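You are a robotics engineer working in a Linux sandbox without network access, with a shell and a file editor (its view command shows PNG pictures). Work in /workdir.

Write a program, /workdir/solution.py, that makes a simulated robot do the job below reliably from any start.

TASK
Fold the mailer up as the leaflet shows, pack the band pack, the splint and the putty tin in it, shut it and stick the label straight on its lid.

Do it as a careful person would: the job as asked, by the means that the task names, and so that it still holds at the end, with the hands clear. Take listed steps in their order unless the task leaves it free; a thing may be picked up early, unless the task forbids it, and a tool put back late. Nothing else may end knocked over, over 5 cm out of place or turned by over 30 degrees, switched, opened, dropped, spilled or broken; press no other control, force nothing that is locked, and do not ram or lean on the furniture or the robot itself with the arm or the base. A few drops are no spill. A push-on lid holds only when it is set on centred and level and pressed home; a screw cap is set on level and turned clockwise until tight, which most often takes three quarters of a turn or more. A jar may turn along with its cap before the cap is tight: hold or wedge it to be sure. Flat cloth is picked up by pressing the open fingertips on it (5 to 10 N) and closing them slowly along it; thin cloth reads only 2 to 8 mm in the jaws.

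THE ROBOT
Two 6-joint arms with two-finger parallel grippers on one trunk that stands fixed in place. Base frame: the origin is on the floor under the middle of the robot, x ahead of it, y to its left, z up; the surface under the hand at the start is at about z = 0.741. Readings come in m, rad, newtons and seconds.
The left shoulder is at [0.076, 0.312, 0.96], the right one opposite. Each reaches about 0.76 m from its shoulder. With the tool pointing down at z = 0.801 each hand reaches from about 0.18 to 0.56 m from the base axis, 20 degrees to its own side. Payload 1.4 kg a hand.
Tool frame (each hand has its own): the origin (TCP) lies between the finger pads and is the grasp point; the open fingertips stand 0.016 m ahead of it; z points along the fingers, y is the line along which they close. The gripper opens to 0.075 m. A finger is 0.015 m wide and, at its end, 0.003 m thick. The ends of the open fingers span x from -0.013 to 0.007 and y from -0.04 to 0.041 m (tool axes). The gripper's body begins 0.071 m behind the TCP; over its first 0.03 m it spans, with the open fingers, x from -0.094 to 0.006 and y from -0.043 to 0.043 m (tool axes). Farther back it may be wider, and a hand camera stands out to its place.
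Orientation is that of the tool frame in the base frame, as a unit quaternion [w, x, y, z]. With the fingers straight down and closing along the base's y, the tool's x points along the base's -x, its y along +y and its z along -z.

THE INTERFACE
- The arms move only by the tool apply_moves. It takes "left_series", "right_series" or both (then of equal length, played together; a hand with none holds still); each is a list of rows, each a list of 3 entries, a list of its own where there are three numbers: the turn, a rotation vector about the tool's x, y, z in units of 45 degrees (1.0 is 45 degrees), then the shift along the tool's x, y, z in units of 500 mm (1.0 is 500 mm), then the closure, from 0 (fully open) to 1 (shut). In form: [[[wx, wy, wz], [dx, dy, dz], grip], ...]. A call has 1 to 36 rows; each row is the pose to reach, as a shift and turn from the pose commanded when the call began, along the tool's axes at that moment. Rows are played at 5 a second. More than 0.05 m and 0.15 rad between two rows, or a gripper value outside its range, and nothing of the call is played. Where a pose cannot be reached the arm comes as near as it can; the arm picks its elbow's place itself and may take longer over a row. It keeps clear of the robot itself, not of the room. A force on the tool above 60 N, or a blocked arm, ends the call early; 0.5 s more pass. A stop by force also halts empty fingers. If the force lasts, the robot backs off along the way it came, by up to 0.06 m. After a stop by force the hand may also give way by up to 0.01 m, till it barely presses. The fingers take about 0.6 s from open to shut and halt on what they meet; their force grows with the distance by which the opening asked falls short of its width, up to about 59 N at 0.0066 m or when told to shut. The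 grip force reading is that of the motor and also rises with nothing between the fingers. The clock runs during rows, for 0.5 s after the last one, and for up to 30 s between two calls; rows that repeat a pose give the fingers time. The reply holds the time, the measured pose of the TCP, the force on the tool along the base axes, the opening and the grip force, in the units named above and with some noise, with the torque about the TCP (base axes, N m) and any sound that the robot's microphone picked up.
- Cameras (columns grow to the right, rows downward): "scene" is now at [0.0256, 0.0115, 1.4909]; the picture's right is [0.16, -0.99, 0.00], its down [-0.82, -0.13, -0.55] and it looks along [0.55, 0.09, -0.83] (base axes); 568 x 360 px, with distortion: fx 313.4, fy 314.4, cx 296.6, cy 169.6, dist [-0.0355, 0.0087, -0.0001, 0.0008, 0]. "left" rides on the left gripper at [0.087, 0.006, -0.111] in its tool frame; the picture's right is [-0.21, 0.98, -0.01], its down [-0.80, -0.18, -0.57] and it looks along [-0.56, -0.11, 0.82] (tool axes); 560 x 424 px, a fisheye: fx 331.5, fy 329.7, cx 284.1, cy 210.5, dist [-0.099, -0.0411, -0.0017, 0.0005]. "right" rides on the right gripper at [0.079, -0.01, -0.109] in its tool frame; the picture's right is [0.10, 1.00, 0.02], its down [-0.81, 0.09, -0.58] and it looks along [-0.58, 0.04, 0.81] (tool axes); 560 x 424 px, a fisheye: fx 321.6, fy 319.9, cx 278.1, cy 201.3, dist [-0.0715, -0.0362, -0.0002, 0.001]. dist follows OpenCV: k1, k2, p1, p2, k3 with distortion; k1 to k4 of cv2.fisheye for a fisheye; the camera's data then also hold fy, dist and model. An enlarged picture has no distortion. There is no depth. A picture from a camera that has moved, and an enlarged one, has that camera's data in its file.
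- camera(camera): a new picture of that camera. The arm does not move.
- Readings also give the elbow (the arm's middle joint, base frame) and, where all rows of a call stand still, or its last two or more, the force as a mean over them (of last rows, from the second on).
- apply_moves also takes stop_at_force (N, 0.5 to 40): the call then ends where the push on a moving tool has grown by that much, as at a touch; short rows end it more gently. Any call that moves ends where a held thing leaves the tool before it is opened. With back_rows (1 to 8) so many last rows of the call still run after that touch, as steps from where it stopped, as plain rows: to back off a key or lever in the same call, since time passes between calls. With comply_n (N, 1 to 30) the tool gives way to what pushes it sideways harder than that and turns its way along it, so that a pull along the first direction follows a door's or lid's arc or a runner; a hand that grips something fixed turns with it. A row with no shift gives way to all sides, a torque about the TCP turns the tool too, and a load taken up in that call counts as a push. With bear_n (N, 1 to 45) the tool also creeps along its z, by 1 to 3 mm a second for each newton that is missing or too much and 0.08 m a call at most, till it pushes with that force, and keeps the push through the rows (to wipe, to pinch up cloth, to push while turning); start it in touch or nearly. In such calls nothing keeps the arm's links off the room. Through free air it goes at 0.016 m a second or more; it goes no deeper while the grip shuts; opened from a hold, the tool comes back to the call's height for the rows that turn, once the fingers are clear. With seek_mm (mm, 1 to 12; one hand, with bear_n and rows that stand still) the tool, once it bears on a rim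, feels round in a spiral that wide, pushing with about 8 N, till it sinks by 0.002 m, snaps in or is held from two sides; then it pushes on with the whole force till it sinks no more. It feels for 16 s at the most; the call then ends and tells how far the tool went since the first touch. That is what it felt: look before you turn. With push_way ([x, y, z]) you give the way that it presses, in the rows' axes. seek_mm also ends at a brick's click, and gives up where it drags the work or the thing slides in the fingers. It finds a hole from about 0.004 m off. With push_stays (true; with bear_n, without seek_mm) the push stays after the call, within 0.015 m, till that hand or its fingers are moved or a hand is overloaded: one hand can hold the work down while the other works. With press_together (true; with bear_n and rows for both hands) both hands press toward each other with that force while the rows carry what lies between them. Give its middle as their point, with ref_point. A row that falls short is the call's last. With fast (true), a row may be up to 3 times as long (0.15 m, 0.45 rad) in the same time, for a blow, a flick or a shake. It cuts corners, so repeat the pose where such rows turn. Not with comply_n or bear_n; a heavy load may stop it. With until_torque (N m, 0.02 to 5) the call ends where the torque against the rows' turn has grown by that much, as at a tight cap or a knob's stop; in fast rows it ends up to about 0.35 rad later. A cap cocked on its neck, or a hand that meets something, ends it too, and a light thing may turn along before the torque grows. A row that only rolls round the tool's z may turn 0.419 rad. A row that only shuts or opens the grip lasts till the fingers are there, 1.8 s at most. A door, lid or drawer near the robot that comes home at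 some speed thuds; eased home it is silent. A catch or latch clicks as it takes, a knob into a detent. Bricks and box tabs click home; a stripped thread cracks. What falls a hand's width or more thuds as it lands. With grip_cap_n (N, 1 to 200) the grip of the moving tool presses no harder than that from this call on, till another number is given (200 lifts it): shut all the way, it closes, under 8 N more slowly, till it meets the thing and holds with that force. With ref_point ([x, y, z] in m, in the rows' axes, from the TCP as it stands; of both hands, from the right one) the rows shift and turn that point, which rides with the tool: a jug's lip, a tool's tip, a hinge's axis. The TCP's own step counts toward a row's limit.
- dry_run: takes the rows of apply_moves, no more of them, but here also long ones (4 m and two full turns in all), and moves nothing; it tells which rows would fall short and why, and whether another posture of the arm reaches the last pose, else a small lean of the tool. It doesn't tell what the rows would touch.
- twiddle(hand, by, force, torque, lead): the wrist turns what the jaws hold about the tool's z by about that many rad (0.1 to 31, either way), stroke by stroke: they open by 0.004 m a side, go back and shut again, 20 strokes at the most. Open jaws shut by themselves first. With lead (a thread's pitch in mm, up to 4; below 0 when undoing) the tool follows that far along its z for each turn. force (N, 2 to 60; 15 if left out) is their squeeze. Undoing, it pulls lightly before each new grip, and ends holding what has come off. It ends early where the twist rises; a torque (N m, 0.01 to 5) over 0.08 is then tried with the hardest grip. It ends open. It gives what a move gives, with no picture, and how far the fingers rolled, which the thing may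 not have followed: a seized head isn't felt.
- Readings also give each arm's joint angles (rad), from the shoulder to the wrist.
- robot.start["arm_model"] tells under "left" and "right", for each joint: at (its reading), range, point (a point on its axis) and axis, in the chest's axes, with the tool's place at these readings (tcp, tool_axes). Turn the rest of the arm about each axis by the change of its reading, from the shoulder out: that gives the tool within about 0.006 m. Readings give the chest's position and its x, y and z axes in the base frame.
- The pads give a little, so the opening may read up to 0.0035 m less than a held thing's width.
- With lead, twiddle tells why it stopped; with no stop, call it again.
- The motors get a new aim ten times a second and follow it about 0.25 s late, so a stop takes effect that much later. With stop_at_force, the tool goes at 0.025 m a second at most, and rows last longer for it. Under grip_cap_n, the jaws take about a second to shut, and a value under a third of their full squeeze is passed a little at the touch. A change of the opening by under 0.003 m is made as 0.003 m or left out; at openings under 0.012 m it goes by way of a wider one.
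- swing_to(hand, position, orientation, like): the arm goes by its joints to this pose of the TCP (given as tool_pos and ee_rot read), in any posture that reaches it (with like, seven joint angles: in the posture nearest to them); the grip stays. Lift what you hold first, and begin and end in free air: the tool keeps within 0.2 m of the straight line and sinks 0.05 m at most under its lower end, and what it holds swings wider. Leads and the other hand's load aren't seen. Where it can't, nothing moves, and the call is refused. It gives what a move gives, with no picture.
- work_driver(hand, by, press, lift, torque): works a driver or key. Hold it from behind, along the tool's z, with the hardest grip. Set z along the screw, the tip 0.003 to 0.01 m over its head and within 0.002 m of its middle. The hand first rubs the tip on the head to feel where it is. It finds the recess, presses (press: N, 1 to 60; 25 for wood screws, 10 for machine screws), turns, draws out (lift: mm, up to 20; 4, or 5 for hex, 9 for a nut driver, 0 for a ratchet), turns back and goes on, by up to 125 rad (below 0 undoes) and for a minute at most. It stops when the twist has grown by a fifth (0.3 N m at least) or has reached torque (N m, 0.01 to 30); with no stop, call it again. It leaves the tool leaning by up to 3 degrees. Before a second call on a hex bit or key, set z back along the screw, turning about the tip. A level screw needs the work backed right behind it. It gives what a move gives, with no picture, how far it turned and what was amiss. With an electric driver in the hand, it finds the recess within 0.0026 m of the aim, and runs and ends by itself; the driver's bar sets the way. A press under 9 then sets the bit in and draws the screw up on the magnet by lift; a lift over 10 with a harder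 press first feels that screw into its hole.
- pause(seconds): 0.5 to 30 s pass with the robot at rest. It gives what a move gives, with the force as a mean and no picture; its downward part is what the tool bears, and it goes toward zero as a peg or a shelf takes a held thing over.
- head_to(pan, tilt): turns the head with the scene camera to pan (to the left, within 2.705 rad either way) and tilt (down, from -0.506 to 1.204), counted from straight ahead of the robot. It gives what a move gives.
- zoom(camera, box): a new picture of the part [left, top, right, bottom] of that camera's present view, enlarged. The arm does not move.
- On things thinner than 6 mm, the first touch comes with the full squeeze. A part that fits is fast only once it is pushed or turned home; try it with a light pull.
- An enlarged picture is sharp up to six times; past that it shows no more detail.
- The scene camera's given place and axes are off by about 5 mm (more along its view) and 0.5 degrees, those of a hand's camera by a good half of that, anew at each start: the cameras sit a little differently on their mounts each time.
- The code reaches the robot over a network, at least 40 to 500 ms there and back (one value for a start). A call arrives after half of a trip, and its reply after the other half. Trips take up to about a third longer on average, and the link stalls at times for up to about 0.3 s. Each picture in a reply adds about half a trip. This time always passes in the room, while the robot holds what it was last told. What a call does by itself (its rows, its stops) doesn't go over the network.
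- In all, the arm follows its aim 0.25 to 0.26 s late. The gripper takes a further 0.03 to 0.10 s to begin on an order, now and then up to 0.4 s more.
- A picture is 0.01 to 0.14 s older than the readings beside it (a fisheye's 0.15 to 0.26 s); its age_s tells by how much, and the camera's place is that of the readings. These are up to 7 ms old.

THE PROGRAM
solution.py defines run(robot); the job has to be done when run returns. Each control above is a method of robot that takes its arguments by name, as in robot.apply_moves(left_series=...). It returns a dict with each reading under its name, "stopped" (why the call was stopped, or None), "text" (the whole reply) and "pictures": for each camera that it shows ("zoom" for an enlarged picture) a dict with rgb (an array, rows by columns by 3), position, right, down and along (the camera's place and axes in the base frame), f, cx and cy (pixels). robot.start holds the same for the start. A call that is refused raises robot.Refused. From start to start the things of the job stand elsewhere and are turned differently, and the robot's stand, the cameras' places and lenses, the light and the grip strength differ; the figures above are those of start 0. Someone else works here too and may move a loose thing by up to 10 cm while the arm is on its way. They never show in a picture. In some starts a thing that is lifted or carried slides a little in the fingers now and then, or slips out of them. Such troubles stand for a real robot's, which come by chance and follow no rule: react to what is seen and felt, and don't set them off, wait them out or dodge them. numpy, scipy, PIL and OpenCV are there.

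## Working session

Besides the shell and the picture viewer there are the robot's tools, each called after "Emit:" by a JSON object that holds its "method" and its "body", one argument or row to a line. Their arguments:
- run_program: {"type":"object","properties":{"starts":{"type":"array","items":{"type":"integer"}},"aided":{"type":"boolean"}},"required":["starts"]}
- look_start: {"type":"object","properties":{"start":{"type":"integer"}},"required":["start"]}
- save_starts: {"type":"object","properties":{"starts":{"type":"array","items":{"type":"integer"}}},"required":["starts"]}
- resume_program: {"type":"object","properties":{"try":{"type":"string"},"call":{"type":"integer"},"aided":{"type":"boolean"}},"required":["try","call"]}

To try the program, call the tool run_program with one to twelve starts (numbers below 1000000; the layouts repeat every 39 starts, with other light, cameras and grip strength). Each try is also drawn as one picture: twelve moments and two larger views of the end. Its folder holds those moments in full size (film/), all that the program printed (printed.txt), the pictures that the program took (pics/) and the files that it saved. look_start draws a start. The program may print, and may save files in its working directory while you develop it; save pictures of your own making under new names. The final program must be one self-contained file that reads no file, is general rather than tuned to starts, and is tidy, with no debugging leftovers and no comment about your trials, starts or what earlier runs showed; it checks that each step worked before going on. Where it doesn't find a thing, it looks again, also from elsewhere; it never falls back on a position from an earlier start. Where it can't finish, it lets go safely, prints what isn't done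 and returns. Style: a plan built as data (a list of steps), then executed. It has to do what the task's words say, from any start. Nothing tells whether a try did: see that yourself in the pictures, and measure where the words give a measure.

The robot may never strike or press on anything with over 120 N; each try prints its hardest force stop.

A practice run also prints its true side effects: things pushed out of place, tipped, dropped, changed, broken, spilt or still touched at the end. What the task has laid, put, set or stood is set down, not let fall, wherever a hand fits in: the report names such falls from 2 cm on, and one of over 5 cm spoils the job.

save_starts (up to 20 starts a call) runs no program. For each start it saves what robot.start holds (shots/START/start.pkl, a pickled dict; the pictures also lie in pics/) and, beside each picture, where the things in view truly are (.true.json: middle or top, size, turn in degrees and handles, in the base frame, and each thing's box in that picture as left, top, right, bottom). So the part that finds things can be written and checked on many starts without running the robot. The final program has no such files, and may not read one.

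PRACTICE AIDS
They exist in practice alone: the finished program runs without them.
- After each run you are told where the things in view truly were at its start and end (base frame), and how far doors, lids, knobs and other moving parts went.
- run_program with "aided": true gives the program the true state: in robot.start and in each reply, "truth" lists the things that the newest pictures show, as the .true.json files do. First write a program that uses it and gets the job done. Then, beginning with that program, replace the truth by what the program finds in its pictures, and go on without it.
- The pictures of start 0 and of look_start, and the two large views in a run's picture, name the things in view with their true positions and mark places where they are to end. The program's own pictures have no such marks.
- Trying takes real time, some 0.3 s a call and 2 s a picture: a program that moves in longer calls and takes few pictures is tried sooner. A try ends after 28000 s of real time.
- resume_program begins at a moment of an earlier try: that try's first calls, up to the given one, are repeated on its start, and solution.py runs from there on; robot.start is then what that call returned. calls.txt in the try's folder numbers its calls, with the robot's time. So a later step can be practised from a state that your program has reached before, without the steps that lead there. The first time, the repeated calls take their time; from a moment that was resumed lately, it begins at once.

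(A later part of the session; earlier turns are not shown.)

```bash
cd /workdir; sed -n '/^ITEMS\|^TIN/,/^def hues/p' src/survey.py | head -60; sed -n '/^LABEL/,/^def standing/p' src/survey.py | head -90; grep -n "^def " src/survey.py
```

```text
ITEMS = {"band pack": ((81, 48, 18.5), (105, 143, 0.5)), "splint": ((71, 42, 18), (30, 78, 0.68)),
         "putty tin": ((52, 52, 19), (-25, 42, 0.6))}
TIN = "putty tin"
LABEL = np.array([110, 92, 0]) * MM
FEEDER = np.array([124, 148, 75]) * MM
FEEDER_FOOT = pose(None, (0, 0.025, -FEEDER[2]))

CELL = 4 * MM
GRID = np.stack(np.meshgrid(np.arange(0, 1.1, CELL), np.arange(-0.8, 0.8, CELL), [0], indexing="ij"), -1)[:, :, 0]


def cells(points):
    index = np.clip(((points - GRID[0, 0])[..., :2] / CELL).round().astype(int), 0, np.array(GRID.shape[:2]) - 1)
    return index[..., 0], index[..., 1]


def distances(*clouds):
    """For each cell of the table, how far it is from the nearest of some points, seen from above."""
    free = np.ones(GRID.shape[:2], np.uint8)
    for cloud in clouds:
        free[cells(cloud)] = 0
    return np.minimum(cv2.distanceTransform(free, cv2.DIST_L2, 5), 1000) * CELL


def box_points(T, size, step=0.02):
    """Points on the sides and top of a box that stands on the origin of T."""
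    grid = np.stack(np.meshgrid(*[np.linspace(-0.5, 0.5, 2 + int(s / step)) for s in size]), -1).reshape(-1, 3)
    grid = grid[(np.abs(grid).max(1) == 0.5) & (grid[:, 2] > -0.5)]
    return apply(T, (grid + [0, 0, 0.5]) * size)


def rim_of(size, round_=False):
    """Points round a rectangle or an ellipse, and the outward direction at each."""
    corners = rot(np.outer(np.arange(24) * 15 * DEG, EZ)) @ EX if round_ else [(-1, -1, 0), (1, -1, 0), (1, 1, 0), (-1, 1, 0)]
    points, ways = along_outline(np.array(corners) / 2, 0.06)
    return points * size, np.cross(ways, EZ)


def hues(rgb):
LABEL = np.array([110, 92, 0]) * MM
FEEDER = np.array([124, 148, 75]) * MM
FEEDER_FOOT = pose(None, (0, 0.025, -FEEDER[2]))

CELL = 4 * MM
GRID = np.stack(np.meshgrid(np.arange(0, 1.1, CELL), np.arange(-0.8, 0.8, CELL), [0], indexing="ij"), -1)[:, :, 0]


def cells(points):
    index = np.clip(((points - GRID[0, 0])[..., :2] / CELL).round().astype(int), 0, np.array(GRID.shape[:2]) - 1)
    return index[..., 0], index[..., 1]


def distances(*clouds):
    """For each cell of the table, how far it is from the nearest of some points, seen from above."""
    free = np.ones(GRID.shape[:2], np.uint8)
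    for cloud in clouds:
        free[cells(cloud)] = 0
    return np.minimum(cv2.distanceTransform(free, cv2.DIST_L2, 5), 1000) * CELL


def box_points(T, size, step=0.02):
    """Points on the sides and top of a box that stands on the origin of T."""
    grid = np.stack(np.meshgrid(*[np.linspace(-0.5, 0.5, 2 + int(s / step)) for s in size]), -1).reshape(-1, 3)
    grid = grid[(np.abs(grid).max(1) == 0.5) & (grid[:, 2] > -0.5)]
    return apply(T, (grid + [0, 0, 0.5]) * size)


def rim_of(size, round_=False):
    """Points round a rectangle or an ellipse, and the outward direction at each."""
    corners = rot(np.outer(np.arange(24) * 15 * DEG, EZ)) @ EX if round_ else [(-1, -1, 0), (1, -1, 0), (1, 1, 0), (-1, 1, 0)]
    points, ways = along_outline(np.array(corners) / 2, 0.06)
    return points * size, np.cross(ways, EZ)


def hues(rgb):
    """Red over green, green over blue and brightness, as logarithms."""
    return np.log(rgb + 6) @ np.array([(1, 0, 1 / 3), (-1, 1, 1 / 3), (0, -1, 1 / 3)], np.float32)


def table_hue(view, height):
    seen = hues(sample(view.rgb, view.project(GRID[90:170, 90:310] + height * EZ))).reshape(-1, 3)
    return np.median(seen[(seen[:, 0] + seen[:, 1] > 0.1) & (seen[:, 2] > np.percentile(seen[:, 2], 30))], 0)


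def print_of(name, hue):
    """Where a picture has the colour of a thing's print."""
    (low, high, least), angle = ITEMS[name][1], np.arctan2(hue[..., 1], hue[..., 0]) / DEG
    return (angle > low) & (angle < high) & (np.hypot(hue[..., 0], hue[..., 1]) > least)


def near_edge(view, height, table, inland):
    """The table's near edge, as x at y = 0 and its slope, given a point that lies on the table."""
    ys, xs, slopes = np.linspace(-0.55, 0.55, 90), np.arange(0.14, 0.45, 0.003), np.arange(-0.3, 0.3, 0.01)
    scores = []
    for slope in slopes:
        off = hues(sample(view.rgb, view.project(np.stack(np.broadcast_arrays(xs[:, None] + slope * ys, ys, height), -1)))) - table
        before, beyond, farther = off[:-10], off[4:-6], off[10:]
        on_table = (np.linalg.norm(beyond / (0.14, 0.14, 0.8), axis=2) < 1) & (np.linalg.norm(beyond - farther, axis=2) < 0.12)
        possible = xs[2:-8] < max(0.23, inland @ (1, -slope, 0))
        scores.append(np.mean(on_table * np.minimum(np.linalg.norm(beyond - before, axis=2), 0.2), 1) * (0.1 + xs[2:-8]) * possible)
    k, j = np.unravel_index(np.argmax(scores), np.shape(scores))
    return xs[j + 2], slopes[k]


def standing_things(view, height, known):
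23:def cells(points):
28:def distances(*clouds):
36:def box_points(T, size, step=0.02):
43:def rim_of(size, round_=False):
50:def hues(rgb):
55:def table_hue(view, height):
60:def print_of(name, hue):
66:def near_edge(view, height, table, inland):
80:def standing_things(view, height, known):
97:def best_rectangle(view, gain, middle, reach, size, yaws, cell=2 * MM):
112:def spot_item(view, name, height):
124:def fit_item(view, name, about_at, height, table):
150:def whiteness(view, table):
154:def spot_label(view, height, table):
161:def fit_label(view, guess):
```

```bash
cd /workdir; sed -n '97,170p' src/survey.py; cat > tools/eye.py <<'E'
import sys,json,glob,pickle;sys.path[:0]=['tools','.']
from solution import *
from builtins import print
def eyes(pat):
    for f in sorted(glob.glob(f'runs/{pat}*/eye.pkl')):
        for e in pickle.load(open(f,'rb')):
            p=dict(e['pic']);p['rgb']=cv2.imdecode(p['rgb'],1);v=View(p);v.pose=e['pose'];e['run']=f.split('/')[1];yield e,v
if __name__=='__main__':
    ims=[]
    for e,v in eyes('120'):
        if e['tag'] in ITEMS:
            n=e['tag'];it=e['item'];t=e['truth'][n];s=next(spot_item(v,n,e['mailer'][2,3]),None)
            print(e['run'][9:],n[:4],'true',(t['centre']-it['place'][:3,3])[:2]*1e3,'spot',None if s is None else (s-it['place'][:3,3])[:2]*1e3,end=' | ')
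            im=np.clip(v.rgb[...,::-1],0,255).astype('u1').copy()
            for p in v.project(apply(it['place'],rim_of(it['size']*(1,1,0),n==TIN)[0]+it['size']*EZ)): cv2.circle(im,(int(p[0]),int(p[1])),2,(255,0,255),-1)
            ims.append(cv2.resize(im,(224,170),interpolation=cv2.INTER_AREA))
    ims=ims[::3][:12];cv2.imwrite('tmp/m.png',np.vstack([np.hstack(ims[k:k+4]) for k in (0,4,8)]))
E
python3 tools/eye.py
```

```text
def best_rectangle(view, gain, middle, reach, size, yaws, cell=2 * MM):
    """The level rectangle near a point that covers most gain, and its mean gain."""
    offsets = np.arange(-reach, reach + cell / 2, cell)
    points = middle + np.stack(np.meshgrid(offsets, offsets, [0], indexing="ij"), -1)[:, :, 0]
    pixels, half = view.project(points), int(0.55 * math.hypot(*size[:2]) / cell) + 3
    flat, patch = sample(gain, pixels) * view.inside(pixels), points[:2 * half + 1, :2 * half + 1] - points[half, half]
    found = []
    for yaw in np.array(yaws) * DEG:
        out = np.max(np.abs(patch @ rot(EZ * yaw))[..., :2] - size[:2] / 2, -1)
        inner, ring = out < 0, (out > cell) & (out < cell + 0.006)
        gains = cv2.filter2D(flat, -1, (inner / inner.sum() - 0.5 * ring / ring.sum()).astype(np.float32))
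        found.append((gains.max(), level(*points.reshape(-1, 3)[gains.argmax()], yaw)))
    return max(found, key=lambda entry: entry[0])[::-1]


def spot_item(view, name, height):
    """About where a thing may lie. The tin is coloured all over; the cartons only have a stripe."""
    points = view.on_plane(np.moveaxis(np.indices(view.size), 0, -1).swapaxes(0, 1), height + 0.015)
    near_by = (np.hypot(points[..., 0], points[..., 1]) < 0.95) & (points[..., 0] > 0.15) & (np.abs(points[..., 1]) < 0.65)
    for part in blobs(closed(print_of(name, hues(view.rgb)) & near_by, 5), 8):
        spot = points[part].mean(0)
        pixel = math.dist(spot, view.pose[:3, 3]) / view.focal[0]
        width = 2 * pixel * cv2.distanceTransform(binary_fill_holes(part).astype(np.uint8), cv2.DIST_L2, 5).max()
        if 1e-4 < part.sum() * pixel ** 2 < 5e-3 and (width > 0.034) == (name == TIN):
            yield spot


def fit_item(view, name, about_at, height, table):
    """A thing's place and size from a close view, on whichever face it lies; or None."""
    hue = hues(view.rgb)
    off, own = hue - table, print_of(name, hue)
    marked = np.hypot(np.hypot(off[..., 0], off[..., 1]) / 0.24, np.maximum(off[..., 2] - 0.08, 0) / 0.3)
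    marked = np.minimum(marked, 1) * (greenness(view.rgb) < 0.12 * view.rgb[..., 0]) * (own | (off[..., 2] > -0.9))
    marked[np.any([print_of(other, hue) for other in ITEMS if other != name], 0) & ~own] = 0
    if name == TIN:
        marked = binary_fill_holes(own)
    marked = cv2.GaussianBlur(cv2.morphologyEx(marked.astype(np.float32), cv2.MORPH_CLOSE, np.ones((9, 9))), (0, 0), 1.2)
    usual, found = np.array(ITEMS[name][0]) * MM, []
    for order, liking in (((0, 1, 2), 0.25), ((0, 2, 1), 0), ((1, 2, 0), -0.1))[:1 if name == TIN else 3]:
        size = usual[list(order)]
        top, gain = best_rectangle(view, marked + np.float32(0.3) * own, np.append(about_at[:2], height + 0.7 * size[2]),
                                   0.07, size, range(0, 180, 6))
        found.append((gain + liking, size, top))
    _, size, top = max(found, key=lambda entry: entry[0])
    round_ = size[0] == size[1]
    points, outward = rim_of(size, round_)
    turned_away = np.sum(outward * (apply(inverse(top), view.pose[:3, 3]) - points), 1) < 0
    points[:, 2] = size[2] * np.where(turned_away, 1, 0.6 * round_)
    x, agree = fit_outline(view, 40 * marked, lambda x: apply(level(x[0], x[1], height, x[2]), x[3] * np.array([points, points + MM * outward])),
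                           np.array([*top[:2, 3], yaw_of(top), 1]), np.array([0.01, 0.01, 0.1, 0.05]), (14, 9, 6, 4))
    return Item(level(x[0], x[1], height, x[2]), x[3] * size) if agree.mean() > 0.35 else None


def whiteness(view, table):
    return np.clip((hues(cv2.dilate(view.rgb, np.ones((3, 3))))[..., 2] - table[2] + 0.6) / 1.0, 0, 1).astype(np.float32)


def spot_label(view, height, table):
    """About where the white label lies on its dark feeder, or None."""
    gain = whiteness(view, table) + 0.6 * tealness(view.rgb)
    place, gain = best_rectangle(view, gain, np.array([0.55, 0, height + FEEDER[2]]), 0.55, LABEL + 0.006, range(-180, 0, 8), 5 * MM)
    return place if gain > 0.5 else None


def fit_label(view, guess):
    """The label's pose from a close view, or None."""
    points, outward = rim_of(LABEL)
    light = cv2.morphologyEx(view.rgb.min(-1), cv2.MORPH_CLOSE, np.ones((11, 11)))
    x, agree = fit_outline(view, light, lambda x: apply(level(*x), [points, points + MM * outward]),
                           np.array([*guess[:3, 3], yaw_of(guess)]), np.array([0.01, 0.01, 0.0003, 0.1]), (24, 14, 8, 4, 3))
    return level(*x) if agree.mean() > 0.55 else None
39 band true [6 -3] spot [-15 6] | 39 band true [6 -2] spot [-15 17] | 40 spli true [-4 5] spot [-14 14] | 40 putt true [-2 6] spot [1 3] | 40 band true [-4 2] spot [12 -26] | 40 spli true [-5 5] spot [-24 -4] | 40 putt true [-4 7] spot [-1 6] | 41 putt true [7 -0] spot [2 3] | 41 spli true [5 -1] spot [-20 -14] | 42 band true [-2 8] spot [-14 16] | 42 putt true [-0 10] spot [5 0] | 42 band true [-4 10] spot [-22 12] | 42 spli true [4 6] spot [-12 -18] | 42 putt true [-5 11] spot None | 52 putt true [6 -7] spot [1 2] | 52 spli true [4 -5] spot [-6 -15] | 52 band true [1 -10] spot [-20 -6] | 52 spli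 true [8 -7] spot [-2 24] | 52 putt true [7 -5] spot [1 4] | 59 spli true [-4 1] spot [-14 10] | 62 spli true [-11 4] spot [-13 -7] | 62 band true [-5 1] spot [-12 -18] | 62 band true [-58 -69] spot [-39 -54] | 62 band true [-3 -0] spot [-23 6] | 62 spli true [-11 5] spot [-22 11] | 62 putt true [-12 3] spot [0 1] | 66 band true [2 0] spot [-16 6] | 77 putt true [3 -5] spot [-1 -2] | 77 band true [2 -2] spot [8 -14] | 77 spli true [2 -3] spot [-11 -3] | 77 band true [2 -2] spot [-19 -3] | 77 spli true [2 -1] spot [-16 12] | 77 putt true [3 -5] spot [0 -3] | Traceback (most recent call last):
  File "/workdir/tools/eye.py", line 17, in <module>
    ims=ims[::3][:12];cv2.imwrite('tmp/m.png',np.vstack([np.hstack(ims[k:k+4]) for k in (0,4,8)]))
                                              ~~~~~~~~~^^^^^^^^^^^^^^^^^^^^^^^^^^^^^^^^^^^^^^^^^^
    return _nx.concatenate(arrs, 0, dtype=dtype, casting=casting)
           ~~~~~~~~~~~~~~~^^^^^^^^^^^^^^^^^^^^^^^^^^^^^^^^^^^^^^^
ValueError: all the input array dimensions except for the concatenation axis must match exactly, but along dimension 1, the array at index 0 has size 896 and the array at index 2 has size 672
```

View /workdir/tmp/m.png

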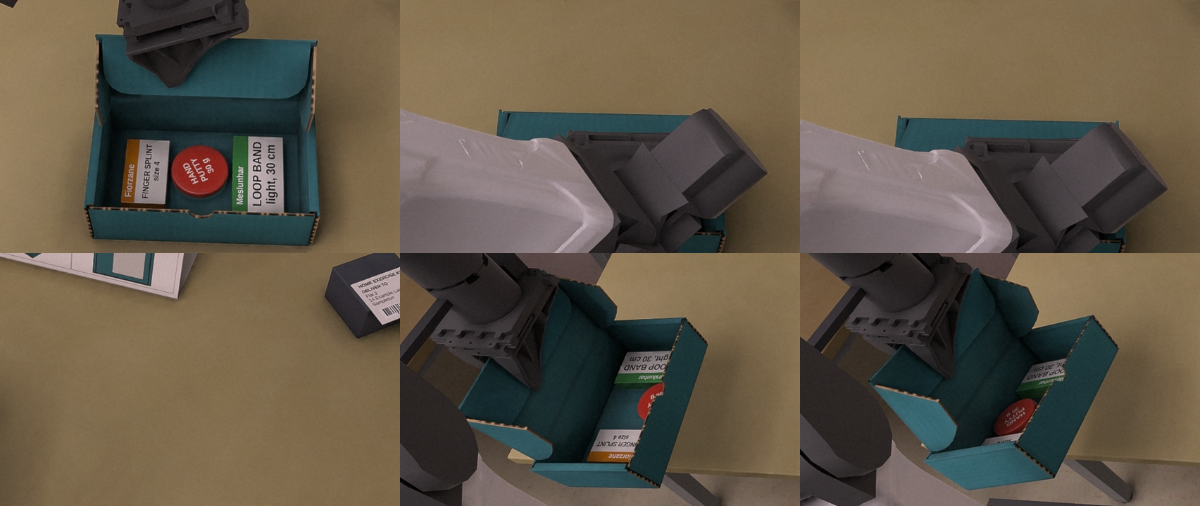

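```bash
cd /workdir; python3 - <<'E'
import sys;sys.path.insert(0,'tools')
from ed import *
sub('look.py','''def find_label(bench):''','''def hand_view(bench, hand):
    bench.rig.wait()
    arm, view = bench.arms[hand], View(bench.rig.robot.camera(camera=hand)["pictures"][hand])
    view.pose = arm.at @ arm.camera_mount()
    return view


def has_moved(bench, hand, name):
    """Whether the camera of a hand above a thing shows its print only somewhere else."""
    item = bench.items[name]
    offsets = [np.abs(apply(inverse(item.place), spot)) for spot in spot_item(hand_view(bench, hand), name, item.place[2, 3])]
    return bool(offsets) and all(np.any(offset[:2] > item.size[:2] / 2 + 8 * MM) for offset in offsets)


def find_label(bench):''','''        bench.rig.wait()
        view = View(bench.rig.robot.camera(camera=hand)["pictures"][hand])
        view.pose = arm.at @ arm.camera_mount()
        if (camera := camera_over_blank(view, mailer)) is not None:''','''        if (camera := camera_over_blank(hand_view(bench, hand), mailer)) is not None:''')
sub('pack.py','''    bench.play(bench.begin(stroke)[:1])
    bench.home_in(hand, stroke.poses[1], 1.5 * MM)
''','''    bench.begin(stroke)
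    if has_moved(bench, hand, name):
        raise Trouble(f"the {name} has been moved")
    bench.play(stroke[1:2])
    bench.home_in(hand, stroke.poses[1], 1.5 * MM)
''','''    bench.play(bench.begin(held[3:5]))
''','''    try:
        bench.play(bench.begin(held[3:5]))
    except Trouble:
        bench.play(bench.begin(held[2:0:-1]))
        raise
''')
sub('label.py','''    find_label(bench)
    peeling,''','''    feeder = bench.label
    find_label(bench)
    if gap(feeder, bench.label)[0] > 0.11:
        bench.label = feeder
        raise Trouble("the label is no longer on its feeder")
    peeling,''','''    bench.eyes.close_up(apply(bench.mailer, LID_TOP), 0.16, 0.1)
    bench.achieved.add("label")
''','''    if is_labelled(bench):
        bench.achieved.add("label")
''','''def stick_label(''','''def is_labelled(bench):
    """Whether the label lies straight on the lid, all of it."""
    find_mailer(bench)
    top = apply(bench.mailer, LID_TOP)
    view = bench.eyes.close_up(top, 0.15, 0.1)
    yaws = yaw_of(bench.mailer) / DEG + np.arange(-30, 31, 3)
    label = fit_label(view, best_rectangle(view, whiteness(view, bench.table_hue), top, 0.1, LABEL, yaws)[0])
    if label is None:
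        return False
    label = inverse(bench.mailer) @ label
    return abs(yaw_of(label)) < 8 * DEG and np.all(np.abs(apply(label, rim_of(LABEL)[0]))[:, :2] < (0.093, 0.063))


def stick_label(''')
sub('plan.py','''    Step("stick the label on", stick_label, achieved("label")),
''','''    Step("stick the label on", stick_label, achieved("label"), tries=4),
    Step("see that the lid has stayed shut", press_lid, crease("lid"), 86, 86, AS_IT_LIES),
''','crease("lid"), 86, 75','crease("lid"), 86, 61')
sub('exp/dev.py','''    if c.endswith('carry') and len(st.stops)>3: n=st.stops[0].without[0];hand_shot(b,st.hand,n,item=vars(b.items[n]))
''','','''@wrapped(None,'stick_label')
def _(old,b,a):
    old(b,a)
    if TRUTH:''','''@wrapped(None,'has_moved')
def _(old,*a):
    NOW[1]+=1;return old(*a)
LABELS=[]
@wrapped(None,'fit_label')
def _(old,*a):
    LABELS.append(old(*a));return LABELS[-1]
@wrapped(None,'is_labelled')
def _(old,b):
    r=old(b);L=LABELS[-1];log('  LABELLED',r,L is not None and pstr(inverse(b.mailer)@L))
    if TRUTH:''',"'lid',TRUE_ANGLES['lid'])","'lid',TRUE_ANGLES['lid'])\n    return r",
"if n in b.locked_creases() and abs(a-t)<4: continue","if n in b.locked_creases() and (n not in FRESH or abs(a-t)<4): continue")
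E
sh b.sh; cat f.sh fs.sh; cat tools/fake.py | cut -c1-220
```

```text
# kinematic stand-in on some layouts, two at a time; logs in tmp/f<start>/log.txt
cd /workdir; cp solution.py tmp/solution_f.py; export S=solution_f; echo "$@" | tr ' ' '\n' | OMP_NUM_THREADS=1 OPENBLAS_NUM_THREADS=1 xargs -P2 -I{} sh -c 'D=/workdir/tmp/f{} timeout 500 python3 tools/fake.py {} > tmp/f{}.out 2>&1'
# summary of stand-in logs
for n in "$@"; do f=/workdir/tmp/f$n/log.txt; echo "$n: s$(grep -c SLIDE $f) d$(grep -c DRAG $f) c$(grep -c CARRY $f) $(grep END $f | cut -d' ' -f2,7) $(awk '/^STEP/{s=$4"-"$6$7} /not at/{c[s]++} END{for(k in c) printf "%s:%d ",k,c[k]}' $f) $(grep -E 'PRINT|CRASH' $f | grep -v 'Not done' | cut -c7-130 | sed 's/Could not //; s/ of its stroke//' | uniq | head -2 | tr '\n' '|')"; done
"""kinematic stand-in for the robot: catches code errors and planning failures offline"""
import sys,pickle,os,time,json,cv2,numpy as np
D=os.environ.get('D','/workdir/tmp');os.makedirs(D,exist_ok=True);os.chdir(D);sys.path[:0]=['/workdir','/workdir/tmp']
import importlib;S=importlib.import_module(os.environ.get('S','solution'))
class Fake:
    class Refused(Exception): pass
    def __init__(s,st):
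        s.start=pickle.load(open(f'/workdir/shots/{st}/start.pkl','rb'));s.truth={}
        for c in ['scene','right','left']:
            for t in json.load(open(f'/workdir/shots/{st}/pics/000_{c}.true.json'))['things']: s.truth[t['name']]=t
        s.T={h:S.read_pose(s.start,h) for h in S.HANDS};s.t=0;s.g={h:0 for h in S.HANDS};s.width=0
    def reply(s,**pics):
        if pics: return dict(text="",stopped=None,pictures=pics)
        r=dict(s.start);r.update(text='',stopped=None,time_s=s.t,pictures=pics)
        for h in S.HANDS: r[h+'_tool_pos']=s.T[h][:3,3].tolist();r[h+'_ee_rot']=S.quaternion(s.T[h]);r[h+'_opening']=max(s.width,0.075*(1-s.g[h]))
        return r
    def apply_moves(s,**k):
        for h in S.HANDS:
            if h+'_series' in k:
                A=s.T[h];rows=k[h+'_series'];assert len(rows)<=36
                for w,d,g in rows:
                    B=A@S.pose(S.rot(np.array(w)*45*S.DEG),np.array(d)*0.5);a,b=S.gap(s.T[h],B);assert a<=0.05 and b<=0.15,(a,b);s.T[h]=B;s.g[h]=g
        s.t+=len(rows)*0.2+0.5;return s.reply()
    def pause(s,seconds): s.t+=seconds;return s.reply()
    def head_to(s,**k): return s.reply()
    def swing_to(s,**k): return s.reply()
    def camera(s,camera): return s.reply(**{camera:s.start['pictures'][camera]})
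    def zoom(s,camera,box):
        p=s.start['pictures'][camera];v=S.View(p);k=568/(box[2]-box[0]);H=int((box[3]-box[1])*k)
        q={n:p[n] for n in('position','right','down','along')};q.update(f=p['f']*k,cx=(p['cx']-box[0])*k,cy=(p['cy']-box[1])*k,rgb=np.zeros((H,568,3)))
        w=S.View(q);px=np.moveaxis(np.indices(w.size),0,-1).swapaxes(0,1);q['rgb']=S.sample(np.asarray(p['rgb']),v.project(w.rays(px)+w.pose[:3,3]));return s.reply(zoom=q)
def stub(f,st):
    T=f.truth
    def find_blank(b):
        m=T['mailer'];b.mailer=S.level(*m['centre'][:2],m['foot_top_z'][0],m['yaw']*S.DEG);b.edge=EDGES[st%39];b.eyes.overview();b.table_hue=S.table_hue(b.eyes.whole,b.mailer[2,3])
    def find_item(b,n):
        t=T[n];b.items.setdefault(n,S.Item(S.level(*t['centre'][:2],t['foot_top_z'][0],t['yaw']*S.DEG),np.array(t['size'])));b.things[n]=S.box_points(b.items[n].place,t['size'])
    def find_label(b):
        t=T['label'];b.label=S.level(*t['centre'],t['yaw']*S.DEG);b.things['feeder']=S.box_points(b.label@S.FEEDER_FOOT,S.FEEDER)
    def find_mailer(b): b.seen=dict(b.angles);S.log('  SEEN',S.pstr(b.mailer),S.astr(b))
    S.find_blank,S.find_item,S.find_label,S.find_mailer=find_blank,find_item,find_label,find_mailer
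    S.standing_things=lambda *a:LEAF.get(st%39,np.zeros((0,3)))
    S.camera_over_blank=lambda view,m:view.pose
    exec(open('/workdir/tools/stubs.py').read(),dict(S=S,f=f,np=np,os=os))
S.Bench.short_of=lambda b,s:np.zeros(3)
_lg=S.Bench.let_go
def lg(b,h):
    if h in b.holds: b.rig.move({h:[b.holds[h][0]]},0.2)
    _lg(b,h)
S.Bench.let_go=lg
if __name__=='__main__':
    st=int(sys.argv[1]);f=Fake(st)
    if os.environ.get('PERC'): S.TRUTH.update(f.truth)
    else: EDGES,LEAF=pickle.load(open('/workdir/tools/edges.pkl','rb'));stub(f,st)
    S.run(f);print(open('log.txt').read())
```

```bash
cd /workdir; python3 - <<'E'
import sys;sys.path.insert(0,'tools')
from ed import *
sub('pack.py','''        raise
    bench.put(name, replace(item, place=stroke.poses[5] @ inverse(stroke.poses[1]) @ item.place))
''','''        raise
    finally:
        bench.put(name, replace(item, place=stroke.poses[5] @ inverse(stroke.poses[1]) @ item.place))
''')
E
cat tools/stubs.py | cut -c1-240
```

```text
_carry=S.carry
def carry(b,n,st):
    f.width=b.items[n].size[1]
    try: _carry(b,n,st)
    finally: f.width=0
    p=b.items[n].place;b.items[n].place=S.level(*p[:2,3],b.mailer[2,3],S.yaw_of(p))
S.carry=carry
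_hook=S.hook
def hook(b,n):
    _hook(b,n);p=b.items[n].place;d=S.unit((S.ARM_BASE[S.nearer_hands(p)[0]]-p[:3,3])*(1,1,0));b.items[n].place=S.level(*(p[:3,3]+.035*d),np.arctan2(d[1],d[0])+.4)
S.hook=hook
_roll=S.Bench.play
def play(b,*st,**k):
    _roll(b,*st,**k)
    if np.any(st[0].stops[-1].at==S.PALM) and len(st[0].stops)==1: b.rig.heard+='click'
S.Bench.play=play
S.state=lambda *a:0

S.hand_shot=lambda *a,**k:0
S.check_lid=lambda b:b.achieved.add('lid')
```

```bash
cd /workdir; sed -i 's/^S.check_lid=.*/S.is_labelled=lambda b:True;S.has_moved=lambda *a:False/' tools/stubs.py; sh b.sh; time sh f.sh 3 13 20 25; sh fs.sh 3 13 20 25; python3 - <<'E'
import sys;sys.path.insert(0,'tools')
from lidv import *
s=pickle.load(open('runs/120_start40/snaps.pkl','rb'))[-1];B=s['bench'];v=load('120_start40',716);v.pose=v.given@s['correction'];M=B['mailer'];top=apply(M,LID_TOP)
g=best_rectangle(v,whiteness(v,B['table_hue']),top,0.1,LABEL,yaw_of(M)/DEG+np.arange(-30,31,3));L=fit_label(v,g[0]);print(g[1],pstr(inverse(M)@L))
E
```

```text
3: s0 d3 c5 [857s 84 bend-tuckflap:1 crease-frontwall:4 fold-leftwing:150  fold the left wing: there is no place for the mailer where the hands have room @bring_to>best_place.|
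13: s0 d4 c3 [853s 84 bend-tuckflap:1 fold-leftwing:150  fold the left wing: there is no place for the mailer where the hands have room @bring_to>best_place.|
20: s0 d4 c4 [862s 87 bend-tuckflap:3 crease-frontwall:4 fold-leftwing:150  fold the left wing: there is no place for the mailer where the hands have room @bring_to>best_place.|
25: s0 d2 c5 [854s 78 crease-frontwall:4 lock-rightside:2 fold-leftwing:150  fold the left wing: there is no place for the mailer where the hands have room @bring_to>best_place.|
0.95672286 [12 1 65] -2
real	2m56.315s
user	4m58.737s
sys	0m34.304s
```

```bash
cd /workdir; grep "not at" tmp/f3/log.txt | tail -150 | cut -d' ' -f10- | sort | uniq -c | sort -rn | head -4; python3 - <<'E' 2>&1 | tail -20
import sys;sys.path.insert(0,'tools')
from fsn import *
S.log=print
b=fsnap(3,'fold the left wing');print(pstr(b.mailer),astr(b))
for t in (43,60,100):
  b.angles['tuck']=t
  for h in HANDS:
    try: st=b.plan(h,wing_nipping(h,b.angles));print(t,h,st.cost,[(inverse(b.mailer)@T)[:3,2]*9 for T in st.poses[::3]])
    except Trouble as e: print(t,e)
E
```

```text
    150 right hand has no room at stop 0 of its stroke hold
[422 40 747] -90  F=95 B=92 tuck=43 Lw=48 Rw=48
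43 left 4.163204503304786 [array([8, -0, -4]), array([8, -0, -4]), array([8, -0, -4]), array([8, -0, -4]), array([8, -0, -4])]
43 right 6.892900354598184 [array([-8, 0, -4]), array([-8, 0, -4]), array([-9, 0, -0]), array([-9, 0, -0]), array([-8, 0, -4])]
60 left 4.163204503304786 [array([8, -0, -4]), array([8, -0, -4]), array([8, -0, -4]), array([8, -0, -4]), array([8, -0, -4])]
60 right 6.892900354598184 [array([-8, 0, -4]), array([-8, 0, -4]), array([-9, 0, -0]), array([-9, 0, -0]), array([-8, 0, -4])]
100 left 4.163204503304786 [array([8, -0, -4]), array([8, -0, -4]), array([8, -0, -4]), array([8, -0, -4]), array([8, -0, -4])]
100 right 7.068941782645995 [array([-8, 0, -4]), array([-8, 0, -4]), array([-8, 0, -4]), array([-8, 0, -4]), array([-8, 0, -4])]
```

```bash
cd /workdir; python3 - <<'E' 2>&1 | tail -20
import sys;sys.path.insert(0,'tools')
from fsn import *
S.log=print
b=fsnap(3,'fold the left wing')
for t,F in ((43,95),(43,89),(100,95)):
  b.angles.update(tuck=t,front=F);A=b.angles
  for h in HANDS:
    s=SIDE[h];st=b.plan(h,wing_nipping(h,A));g=either([astride("front", -s * x, -96, A, [A["front"]], 90 - s * np.arange(0, 41, 10)) for x in (0, 20, 40)])
    try: T=inverse(b.mailer)@b.holding_pose(OTHER[h],g,[st],18);print(t,F,h,T[:3,3]*1e3,T[:3,2]*9)
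    except Trouble as e: print(t,F,e);why(b,OTHER[h],g)
E
grep -n -A22 "^def lock_side" src/fold.py
```

```text
43 95 the right hand has no room at stop 0 of its stroke @holding_pose>plan_stroke
why: reach 15 of 30
  why z [0 -1 -9] x [9 0 0] table/trunk 96 other 129 {'tuck': -26}
43 95 the left hand has no room at stop 0 of its stroke @holding_pose>plan_stroke
why: reach 23 of 30
  why z [6 -1 -7] x [7 1 6] table/trunk 21 other 129 {'left front ear': -9, 'left outer': -9, 'left top': -12, 'left inner': -12, 'left wing': 1}
43 89 the right hand has no room at stop 0 of its stroke @holding_pose>plan_stroke
why: reach 15 of 30
  why z [0 0 -9] x [9 -0 0] table/trunk 99 other 121 {'tuck': -5}
43 89 the left hand has no room at stop 0 of its stroke @holding_pose>plan_stroke
why: reach 21 of 30
  why z [3 0 -8] x [8 -0 3] table/trunk 62 other 116 {'tuck': -7, 'left front ear': -5, 'left outer': -5, 'left top': -9, 'left inner': -9, 'left wing': 3}
100 95 left [6 -57 51] [-3 -1 -8]
100 95 right [-6 -57 51] [3 -1 -8]
332:def lock_side(bench, attempt, hand):
333-    stand_walls(bench)
334-    way_in = side_seating(hand, (89, 21, 20, 31, -1, 4), (95, 22, 18, 19, 1, 1), (100, 23, 18, 0, 2, 1))
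335-    way_out = side_seating(hand, (100, 23, 19, 9, 0, 0), (95, 23, 19, 18, 1, 0), (82, 20, 30, 44, 0, 0), (78, 12, 100, 70, 0, 0))
336-    stroke = bench.plan(hand, side_rolling(hand, 16, bench.angles) + way_in + way_out)
337-    bench.hold([(-SIDE[hand] * x, y) for x in (25, 45, 10) for y in (0, 25)], stroke, press=18)
338-    bench.rig.heard = ""
339-    try:
340-        bench.play(bench.begin(stroke)[:-len(way_out)])
341-        with contextlib.suppress(Trouble):
342-            seat_side(bench, hand)
343-        bench.play(stroke[-len(way_out):])
344-        bench.rig.grip(hand, stroke.stops[-1].closure, grip_cap_n=200)
345-    finally:
346-        bench.seen.update(side_angles(hand, 52, 105))
347-        bench.angles.update(side_angles(hand, 90, 178))
348-        if "click" in bench.rig.heard:
349-            bench.achieved.add(f"{hand} side")
```

```bash
cd /workdir; python3 - <<'E' 2>&1 | tail -20
import sys;sys.path.insert(0,'tools')
from fsn import *
S.log=lambda *a:0
b=fsnap(3,'fold the left wing')
for x in (.39,.42,.44):
 b.mailer[0,3]=x
 for lid in (-3,3,9):
  o=f'{x} {lid}'
  for t in (0,100):
   b.angles.update(tuck=t,front=89,back=91,lid=lid);A=b.angles;A['left wing']=A['right wing']=48
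   for h in HANDS:
    s=SIDE[h];g=either([astride("front", -s * x, -96, A, [A["front"]], 90 - s * np.arange(0, 41, 10)) for x in (0, 20, 40)])
    try: st=b.plan(h,wing_nipping(h,A));T=b.holding_pose(OTHER[h],g,[st],18);o+=' %d%s:%.0f'%(t,h[0],1e3*b.room(OTHER[h],without=('front',)).clearance(np.array([T,T@DRAWN_BACK]),.4,True).min())
    except Trouble as e: o+=' %d%s:no'%(t,h[0])
  for w in (48,91):
    A.update({'tuck':0,'left wing':w,'right wing':w})
    try: st=b.plan('left',flap_bending('left','tuck',A,82,43,5));o+=' | w%d %.1f %s'%(w,st.cost,(inverse(b.mailer)@st.poses[0])[:3,2]*9)
    except Trouble as e: o+=' | w%d %s'%(w,e.args[0][18:38])
  print(o)
E
```

```text
0.39 -3 0l:35 0r:36 100l:24 100r:16 | w48 5.4 [7 -0 -6] | w91 5.4 [7 -0 -6]
0.39 3 0l:25 0r:19 100l:13 100r:13 | w48 no room at stop 7 of | w91 no room at stop 7 of
0.39 9 0l:8 0r:4 100l:2 100r:2 | w48 no reach at stop 7 o | w91 no reach at stop 7 o
0.42 -3 0l:28 0r:25 100l:24 100r:20 | w48 4.8 [7 -0 -6] | w91 4.8 [7 -0 -6]
0.42 3 0l:22 0r:15 100l:13 100r:13 | w48 191.4 [4 1 -8] | w91 191.4 [4 1 -8]
0.42 9 0l:5 0r:1 100l:2 100r:2 | w48 no room at stop 7 of | w91 no room at stop 7 of
0.44 -3 0l:23 0r:23 100l:23 100r:19 | w48 6.9 [8 -0 -4] | w91 8.1 [8 -0 -4]
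0.44 3 0l:20 0r:13 100l:13 100r:13 | w48 8.0 [8 0 -4] | w91 9.2 [8 0 -4]
0.44 9 0l:3 0r:no 100l:2 100r:2 | w48 no room at stop 7 of | w91 no room at stop 7 of
```

```bash
cd /workdir; python3 - <<'E'
import sys;sys.path.insert(0,'tools')
from ed import *
cut('shut.py','def flap_bending','def wing_nipping','''def flap_bending(hand, flap, angles, over, rest, press, lean=None):
    """Stops that take a flap of the standing lid by its faces, bend it over and let it go where it should rest.

    lean: how far back the lid is tilted meanwhile, so that the wrist need not turn as far as the flap.
    """
    s, now = SIDE[hand], angles[flap]
    skews, (radius, clear) = np.arange(20, 71, 10), (26, 88) if flap == "tuck" else (20, 65)
    lid = angles["lid"], angles["lid"] if lean is None else 90 - angles["back"] - lean

    def stop(angle, opening=0, back=0):
        then = {**angles, flap: angle, "lid": np.interp(angle, (rest, over), lid)}
        grasp = astride(flap, *flap_spot(hand, flap, radius), then, [angle], 270 - s * skews,
                        closure=closure_for(opening), force=(0, 0, 0 if opening else -press), speed=0.08)
        return replace(grasp, poses=grasp.poses @ pose(None, -back * MM * EZ), costs=np.tile((skews / 30 - 1.6) ** 2, 2))

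    return ([stop(now, 40, min(clear, 72)), stop(now, 40), stop(now)] + [stop(angle) for angle in np.linspace(now, over, 6)[1:]]
            + [stop((over + rest) / 2), stop(rest), stop(rest, 40), stop(rest, 40, 5), stop(rest, 40, clear)])


''')
sub('shut.py','bench.angles, 82, 43, 5)','bench.angles, 88, 45, 5, lean=8)')
sub('plan.py','''    Step("bend the tuck flap", bend_tuck, crease("tuck"), 32, 24, TRAY),
''','','''    Step("shut the lid",''','''    Step("bend the tuck flap", bend_tuck, crease("tuck"), 35, 28, TRAY),
    Step("shut the lid",''')
E
sh b.sh; python3 - <<'E' 2>&1 | tail -20
import sys;sys.path.insert(0,'tools')
from fsn import *
S.log=lambda *a:0
b=fsnap(3,'fold the left wing')
for x,y,w in ((.39,.04,-90),(.42,.04,-90),(.44,.04,-90),(.41,-.02,-90),(.41,.1,-90),(.41,.04,-98),(.41,.04,-82)):
 b.mailer=level(x,y,b.mailer[2,3],w*DEG);o=f'{x} {y} {w}'
 for lid in (-3,3,9):
    A=b.angles;A.update({'tuck':0,'left wing':91,'right wing':91},front=89,back=91,lid=lid)
    try: st=b.plan('left',flap_bending('left','tuck',A,88,45,5,8));o+=' | %.1f %s'%(st.cost,(inverse(b.mailer)@st.poses[0])[:3,2]*9)
    except Trouble as e: o+=' | %s'%(e.args[0][18:38])
    A['tuck']=45
    try: st=b.plan('left',lid_lowering('left',A));o+=' %.1f %s'%(st.cost,(inverse(b.mailer)@st.poses[1])[:3,2]*9)
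    except Trouble as e: o+=' %s'%(e.args[0][18:38])
 print(o)
E
```

```text
0.39 0.04 -90 | 4.4 [7 -0 -6] 8.4 [7 -1 -6] | 3.8 [7 0 -6] 7.3 [6 -1 -7] | 3.5 [7 1 -6] 6.0 [6 -1 -7]
0.42 0.04 -90 | 4.7 [7 -0 -6] 12.1 [7 -1 -5] | 3.6 [7 0 -6] 9.5 [7 -1 -6] | 3.2 [7 1 -6] 7.7 [7 -1 -6]
0.44 0.04 -90 | 9.2 [8 -0 -4] 24.0 [7 -1 -6] | 3.6 [7 0 -6] 23.4 [7 -1 -6] | 3.2 [7 1 -6] 9.5 [7 -1 -5]
0.41 -0.02 -90 | 4.1 [7 -0 -6] 11.9 [7 -1 -5] | 3.6 [7 0 -6] 9.8 [7 -1 -5] | 3.2 [7 1 -6] 8.1 [7 -1 -6]
0.41 0.1 -90 | 361.0 [7 -0 -6] 13.7 [7 -1 -6] | 3.9 [7 0 -6] 12.3 [7 -1 -6] | 3.4 [7 1 -6] 9.1 [7 -1 -6]
0.41 0.04 -98 | no reach at stop 0 o no reach at stop 0 o | 4.0 [7 0 -6] 14.6 [7 -1 -5] | 3.2 [7 1 -6] 12.7 [7 -1 -6]
0.41 0.04 -82 | 4.2 [7 -0 -6] 7.4 [6 -1 -7] | 3.8 [7 0 -6] 6.3 [6 -1 -7] | 3.4 [7 1 -6] 5.3 [5 -2 -7]
```

```bash
cd /workdir; python3 - <<'E' 2>&1 | tail -20
import sys;sys.path.insert(0,'tools')
from fsn import *
S.log=lambda *a:0
b=fsnap(3,'fold the left wing')
for x,y,w in ((.39,.04,-90),(.42,.04,-90),(.41,.04,-82)):
    b.mailer=level(x,y,b.mailer[2,3],w*DEG)
    A=b.angles;A.update({'tuck':45,'left wing':91,'right wing':91},front=89,back=91,lid=0)
    st=b.plan('left',lid_lowering('left',A));P=inverse(b.mailer)@st.poses
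    print(*[f"z{T[:3,2]*9}x{T[:3,0]*9}" for T in P[[1,4,5,6,7,9]]])
E
```

```text
z[7 -1 -6]x[-6 -1 -7] z[5 -2 -7]x[-8 -1 -5] z[4 -2 -8]x[-8 -1 -4] z[2 0 -9]x[-9 0 -2] z[1 2 -9]x[-9 0 -1] z[0 6 -6]x[-9 -0 0]
z[7 -1 -5]x[-5 -2 -7] z[6 -1 -7]x[-7 -1 -6] z[5 -2 -7]x[-8 -1 -5] z[2 0 -9]x[-9 0 -2] z[1 2 -9]x[-9 0 -1] z[0 6 -6]x[-9 -0 0]
z[6 -1 -7]x[-7 -1 -6] z[4 -2 -8]x[-8 -1 -4] z[4 -2 -8]x[-8 -1 -4] z[2 0 -9]x[-9 0 -2] z[1 2 -9]x[-9 0 -1] z[1 6 -6]x[-9 1 -1]
```

```bash
cd /workdir; sh b.sh; sh f.sh 3 13; sh fs.sh 3 13
```

```text
3: s0 d4 c5 [1064s 71 crease-frontwall:4 fold-rightwing:11 fold-leftwing:3  Done.|
13: s0 d6 c3 [1073s 71 fold-rightwing:13 fold-leftwing:5  Done.|
```

```bash
cd /workdir; sed -n '/STEP.*fold the left wing/,$p' tmp/f3/log.txt | cut -c1-130 | head -34
```

```text
STEP [816s #347] fold the left wing (0) cpu 57
   not at [395 40 747] -90 right hand has no room at stop 0 of its stroke hold
   not at [422 40 747] -90 right hand has no room at stop 0 of its stroke hold
   not at [410 -5 747] -90 right hand has no room at stop 0 of its stroke hold
  DRAG 3 to [410 85 747] -90, got to [410 85 747] -90
  SEEN [410 85 747] -90  F=95 B=92 Lw=48 Rw=48
  SEEN [410 85 747] -90  F=95 B=92 Lw=95 Rw=48
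STEP [875s #375] fold the right wing (0) cpu 59
   not at [410 85 747] -90 left hand has no room at stop 0 of its stroke hold
   not at [410 25 747] -90 left hand has no room at stop 0 of its stroke hold
   not at [391 55 747] -90 left hand has no room at stop 0 of its stroke hold
   not at [429 55 747] -90 left hand has no room at stop 0 of its stroke hold
   not at [410 40 747] -98 left hand has no room at stop 0 of its stroke hold
   not at [410 40 747] -82 left hand has no room at stop 0 of its stroke hold
   not at [391 10 747] -94 left hand has no room at stop 0 of its stroke hold
   not at [391 10 747] -86 left hand has no room at stop 0 of its stroke hold
   not at [429 10 747] -94 left hand has no room at stop 0 of its stroke hold
   not at [429 10 747] -86 left hand has no room at stop 0 of its stroke hold
   not at [410 -20 747] -94 left hand has no room at stop 0 of its stroke hold
  DRAG 4 to [410 -20 747] -86, got to [410 -20 747] -86
  SEEN [410 -20 747] -86  F=95 B=92 Lw=95 Rw=48
  SEEN [410 -20 747] -86  F=95 B=92 Lw=95 Rw=95
STEP [931s #401] bend the tuck flap (0) cpu 63
  SEEN [410 -20 747] -86  F=95 B=92 tuck=45 Lw=95 Rw=95
STEP [957s #410] shut the lid (0) cpu 63
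  SEEN [410 -20 747] -86  lid=90
STEP [983s #417] stick the label on (0) cpu 68
   hanging
END [1064s #445] real 73 cpu 71
PRINT Done.
```

```bash
cd /workdir; python3 - <<'E'
import sys;sys.path.insert(0,'tools')
from ed import *
sub('work.py','''        if self.angles["lid"] > LOWERED:
            known.update(front=89.4, back=90.5)''','''        if {"left side", "right side"} <= self.achieved:
            known.update(front=89.2, back=90.5)''')
sub('tools/fake.py','def find_mailer(b): b.seen','def find_mailer(b): b.angles.update(b.locked_creases());b.seen')
E
grep -h "SEEN" runs/120_start{40,42,52,62,77}/log.txt | grep "Lw=" | grep -o "F=[^ ]* B=[^ ]*" | sort | uniq -c | sort -rn | head -8; sh b.sh; sh f.sh 3 13; sh fs.sh 3 13;
```

```text
     25 F=89 B=90
     25 F=89 B=89
     11 F=88 B=89
      9 F=87 B=87
      8 F=90 B=89
      8 F=89 B=91
      7 F=88 B=90
      6 F=87 B=88
3: s0 d2 c5 [1027s 64 crease-frontwall:4  Done.|
13: s0 d3 c3 [1017s 63  Done.|
```

```bash
cd /workdir; sed -i 's/front=89.2, back=90.5/front=89, back=90/' src/work.py; sed -i 's/"back": 90.5, "lid": angle/"back": 90, "lid": angle/' src/sight.py; sh b.sh
```

```text
(no output)
```

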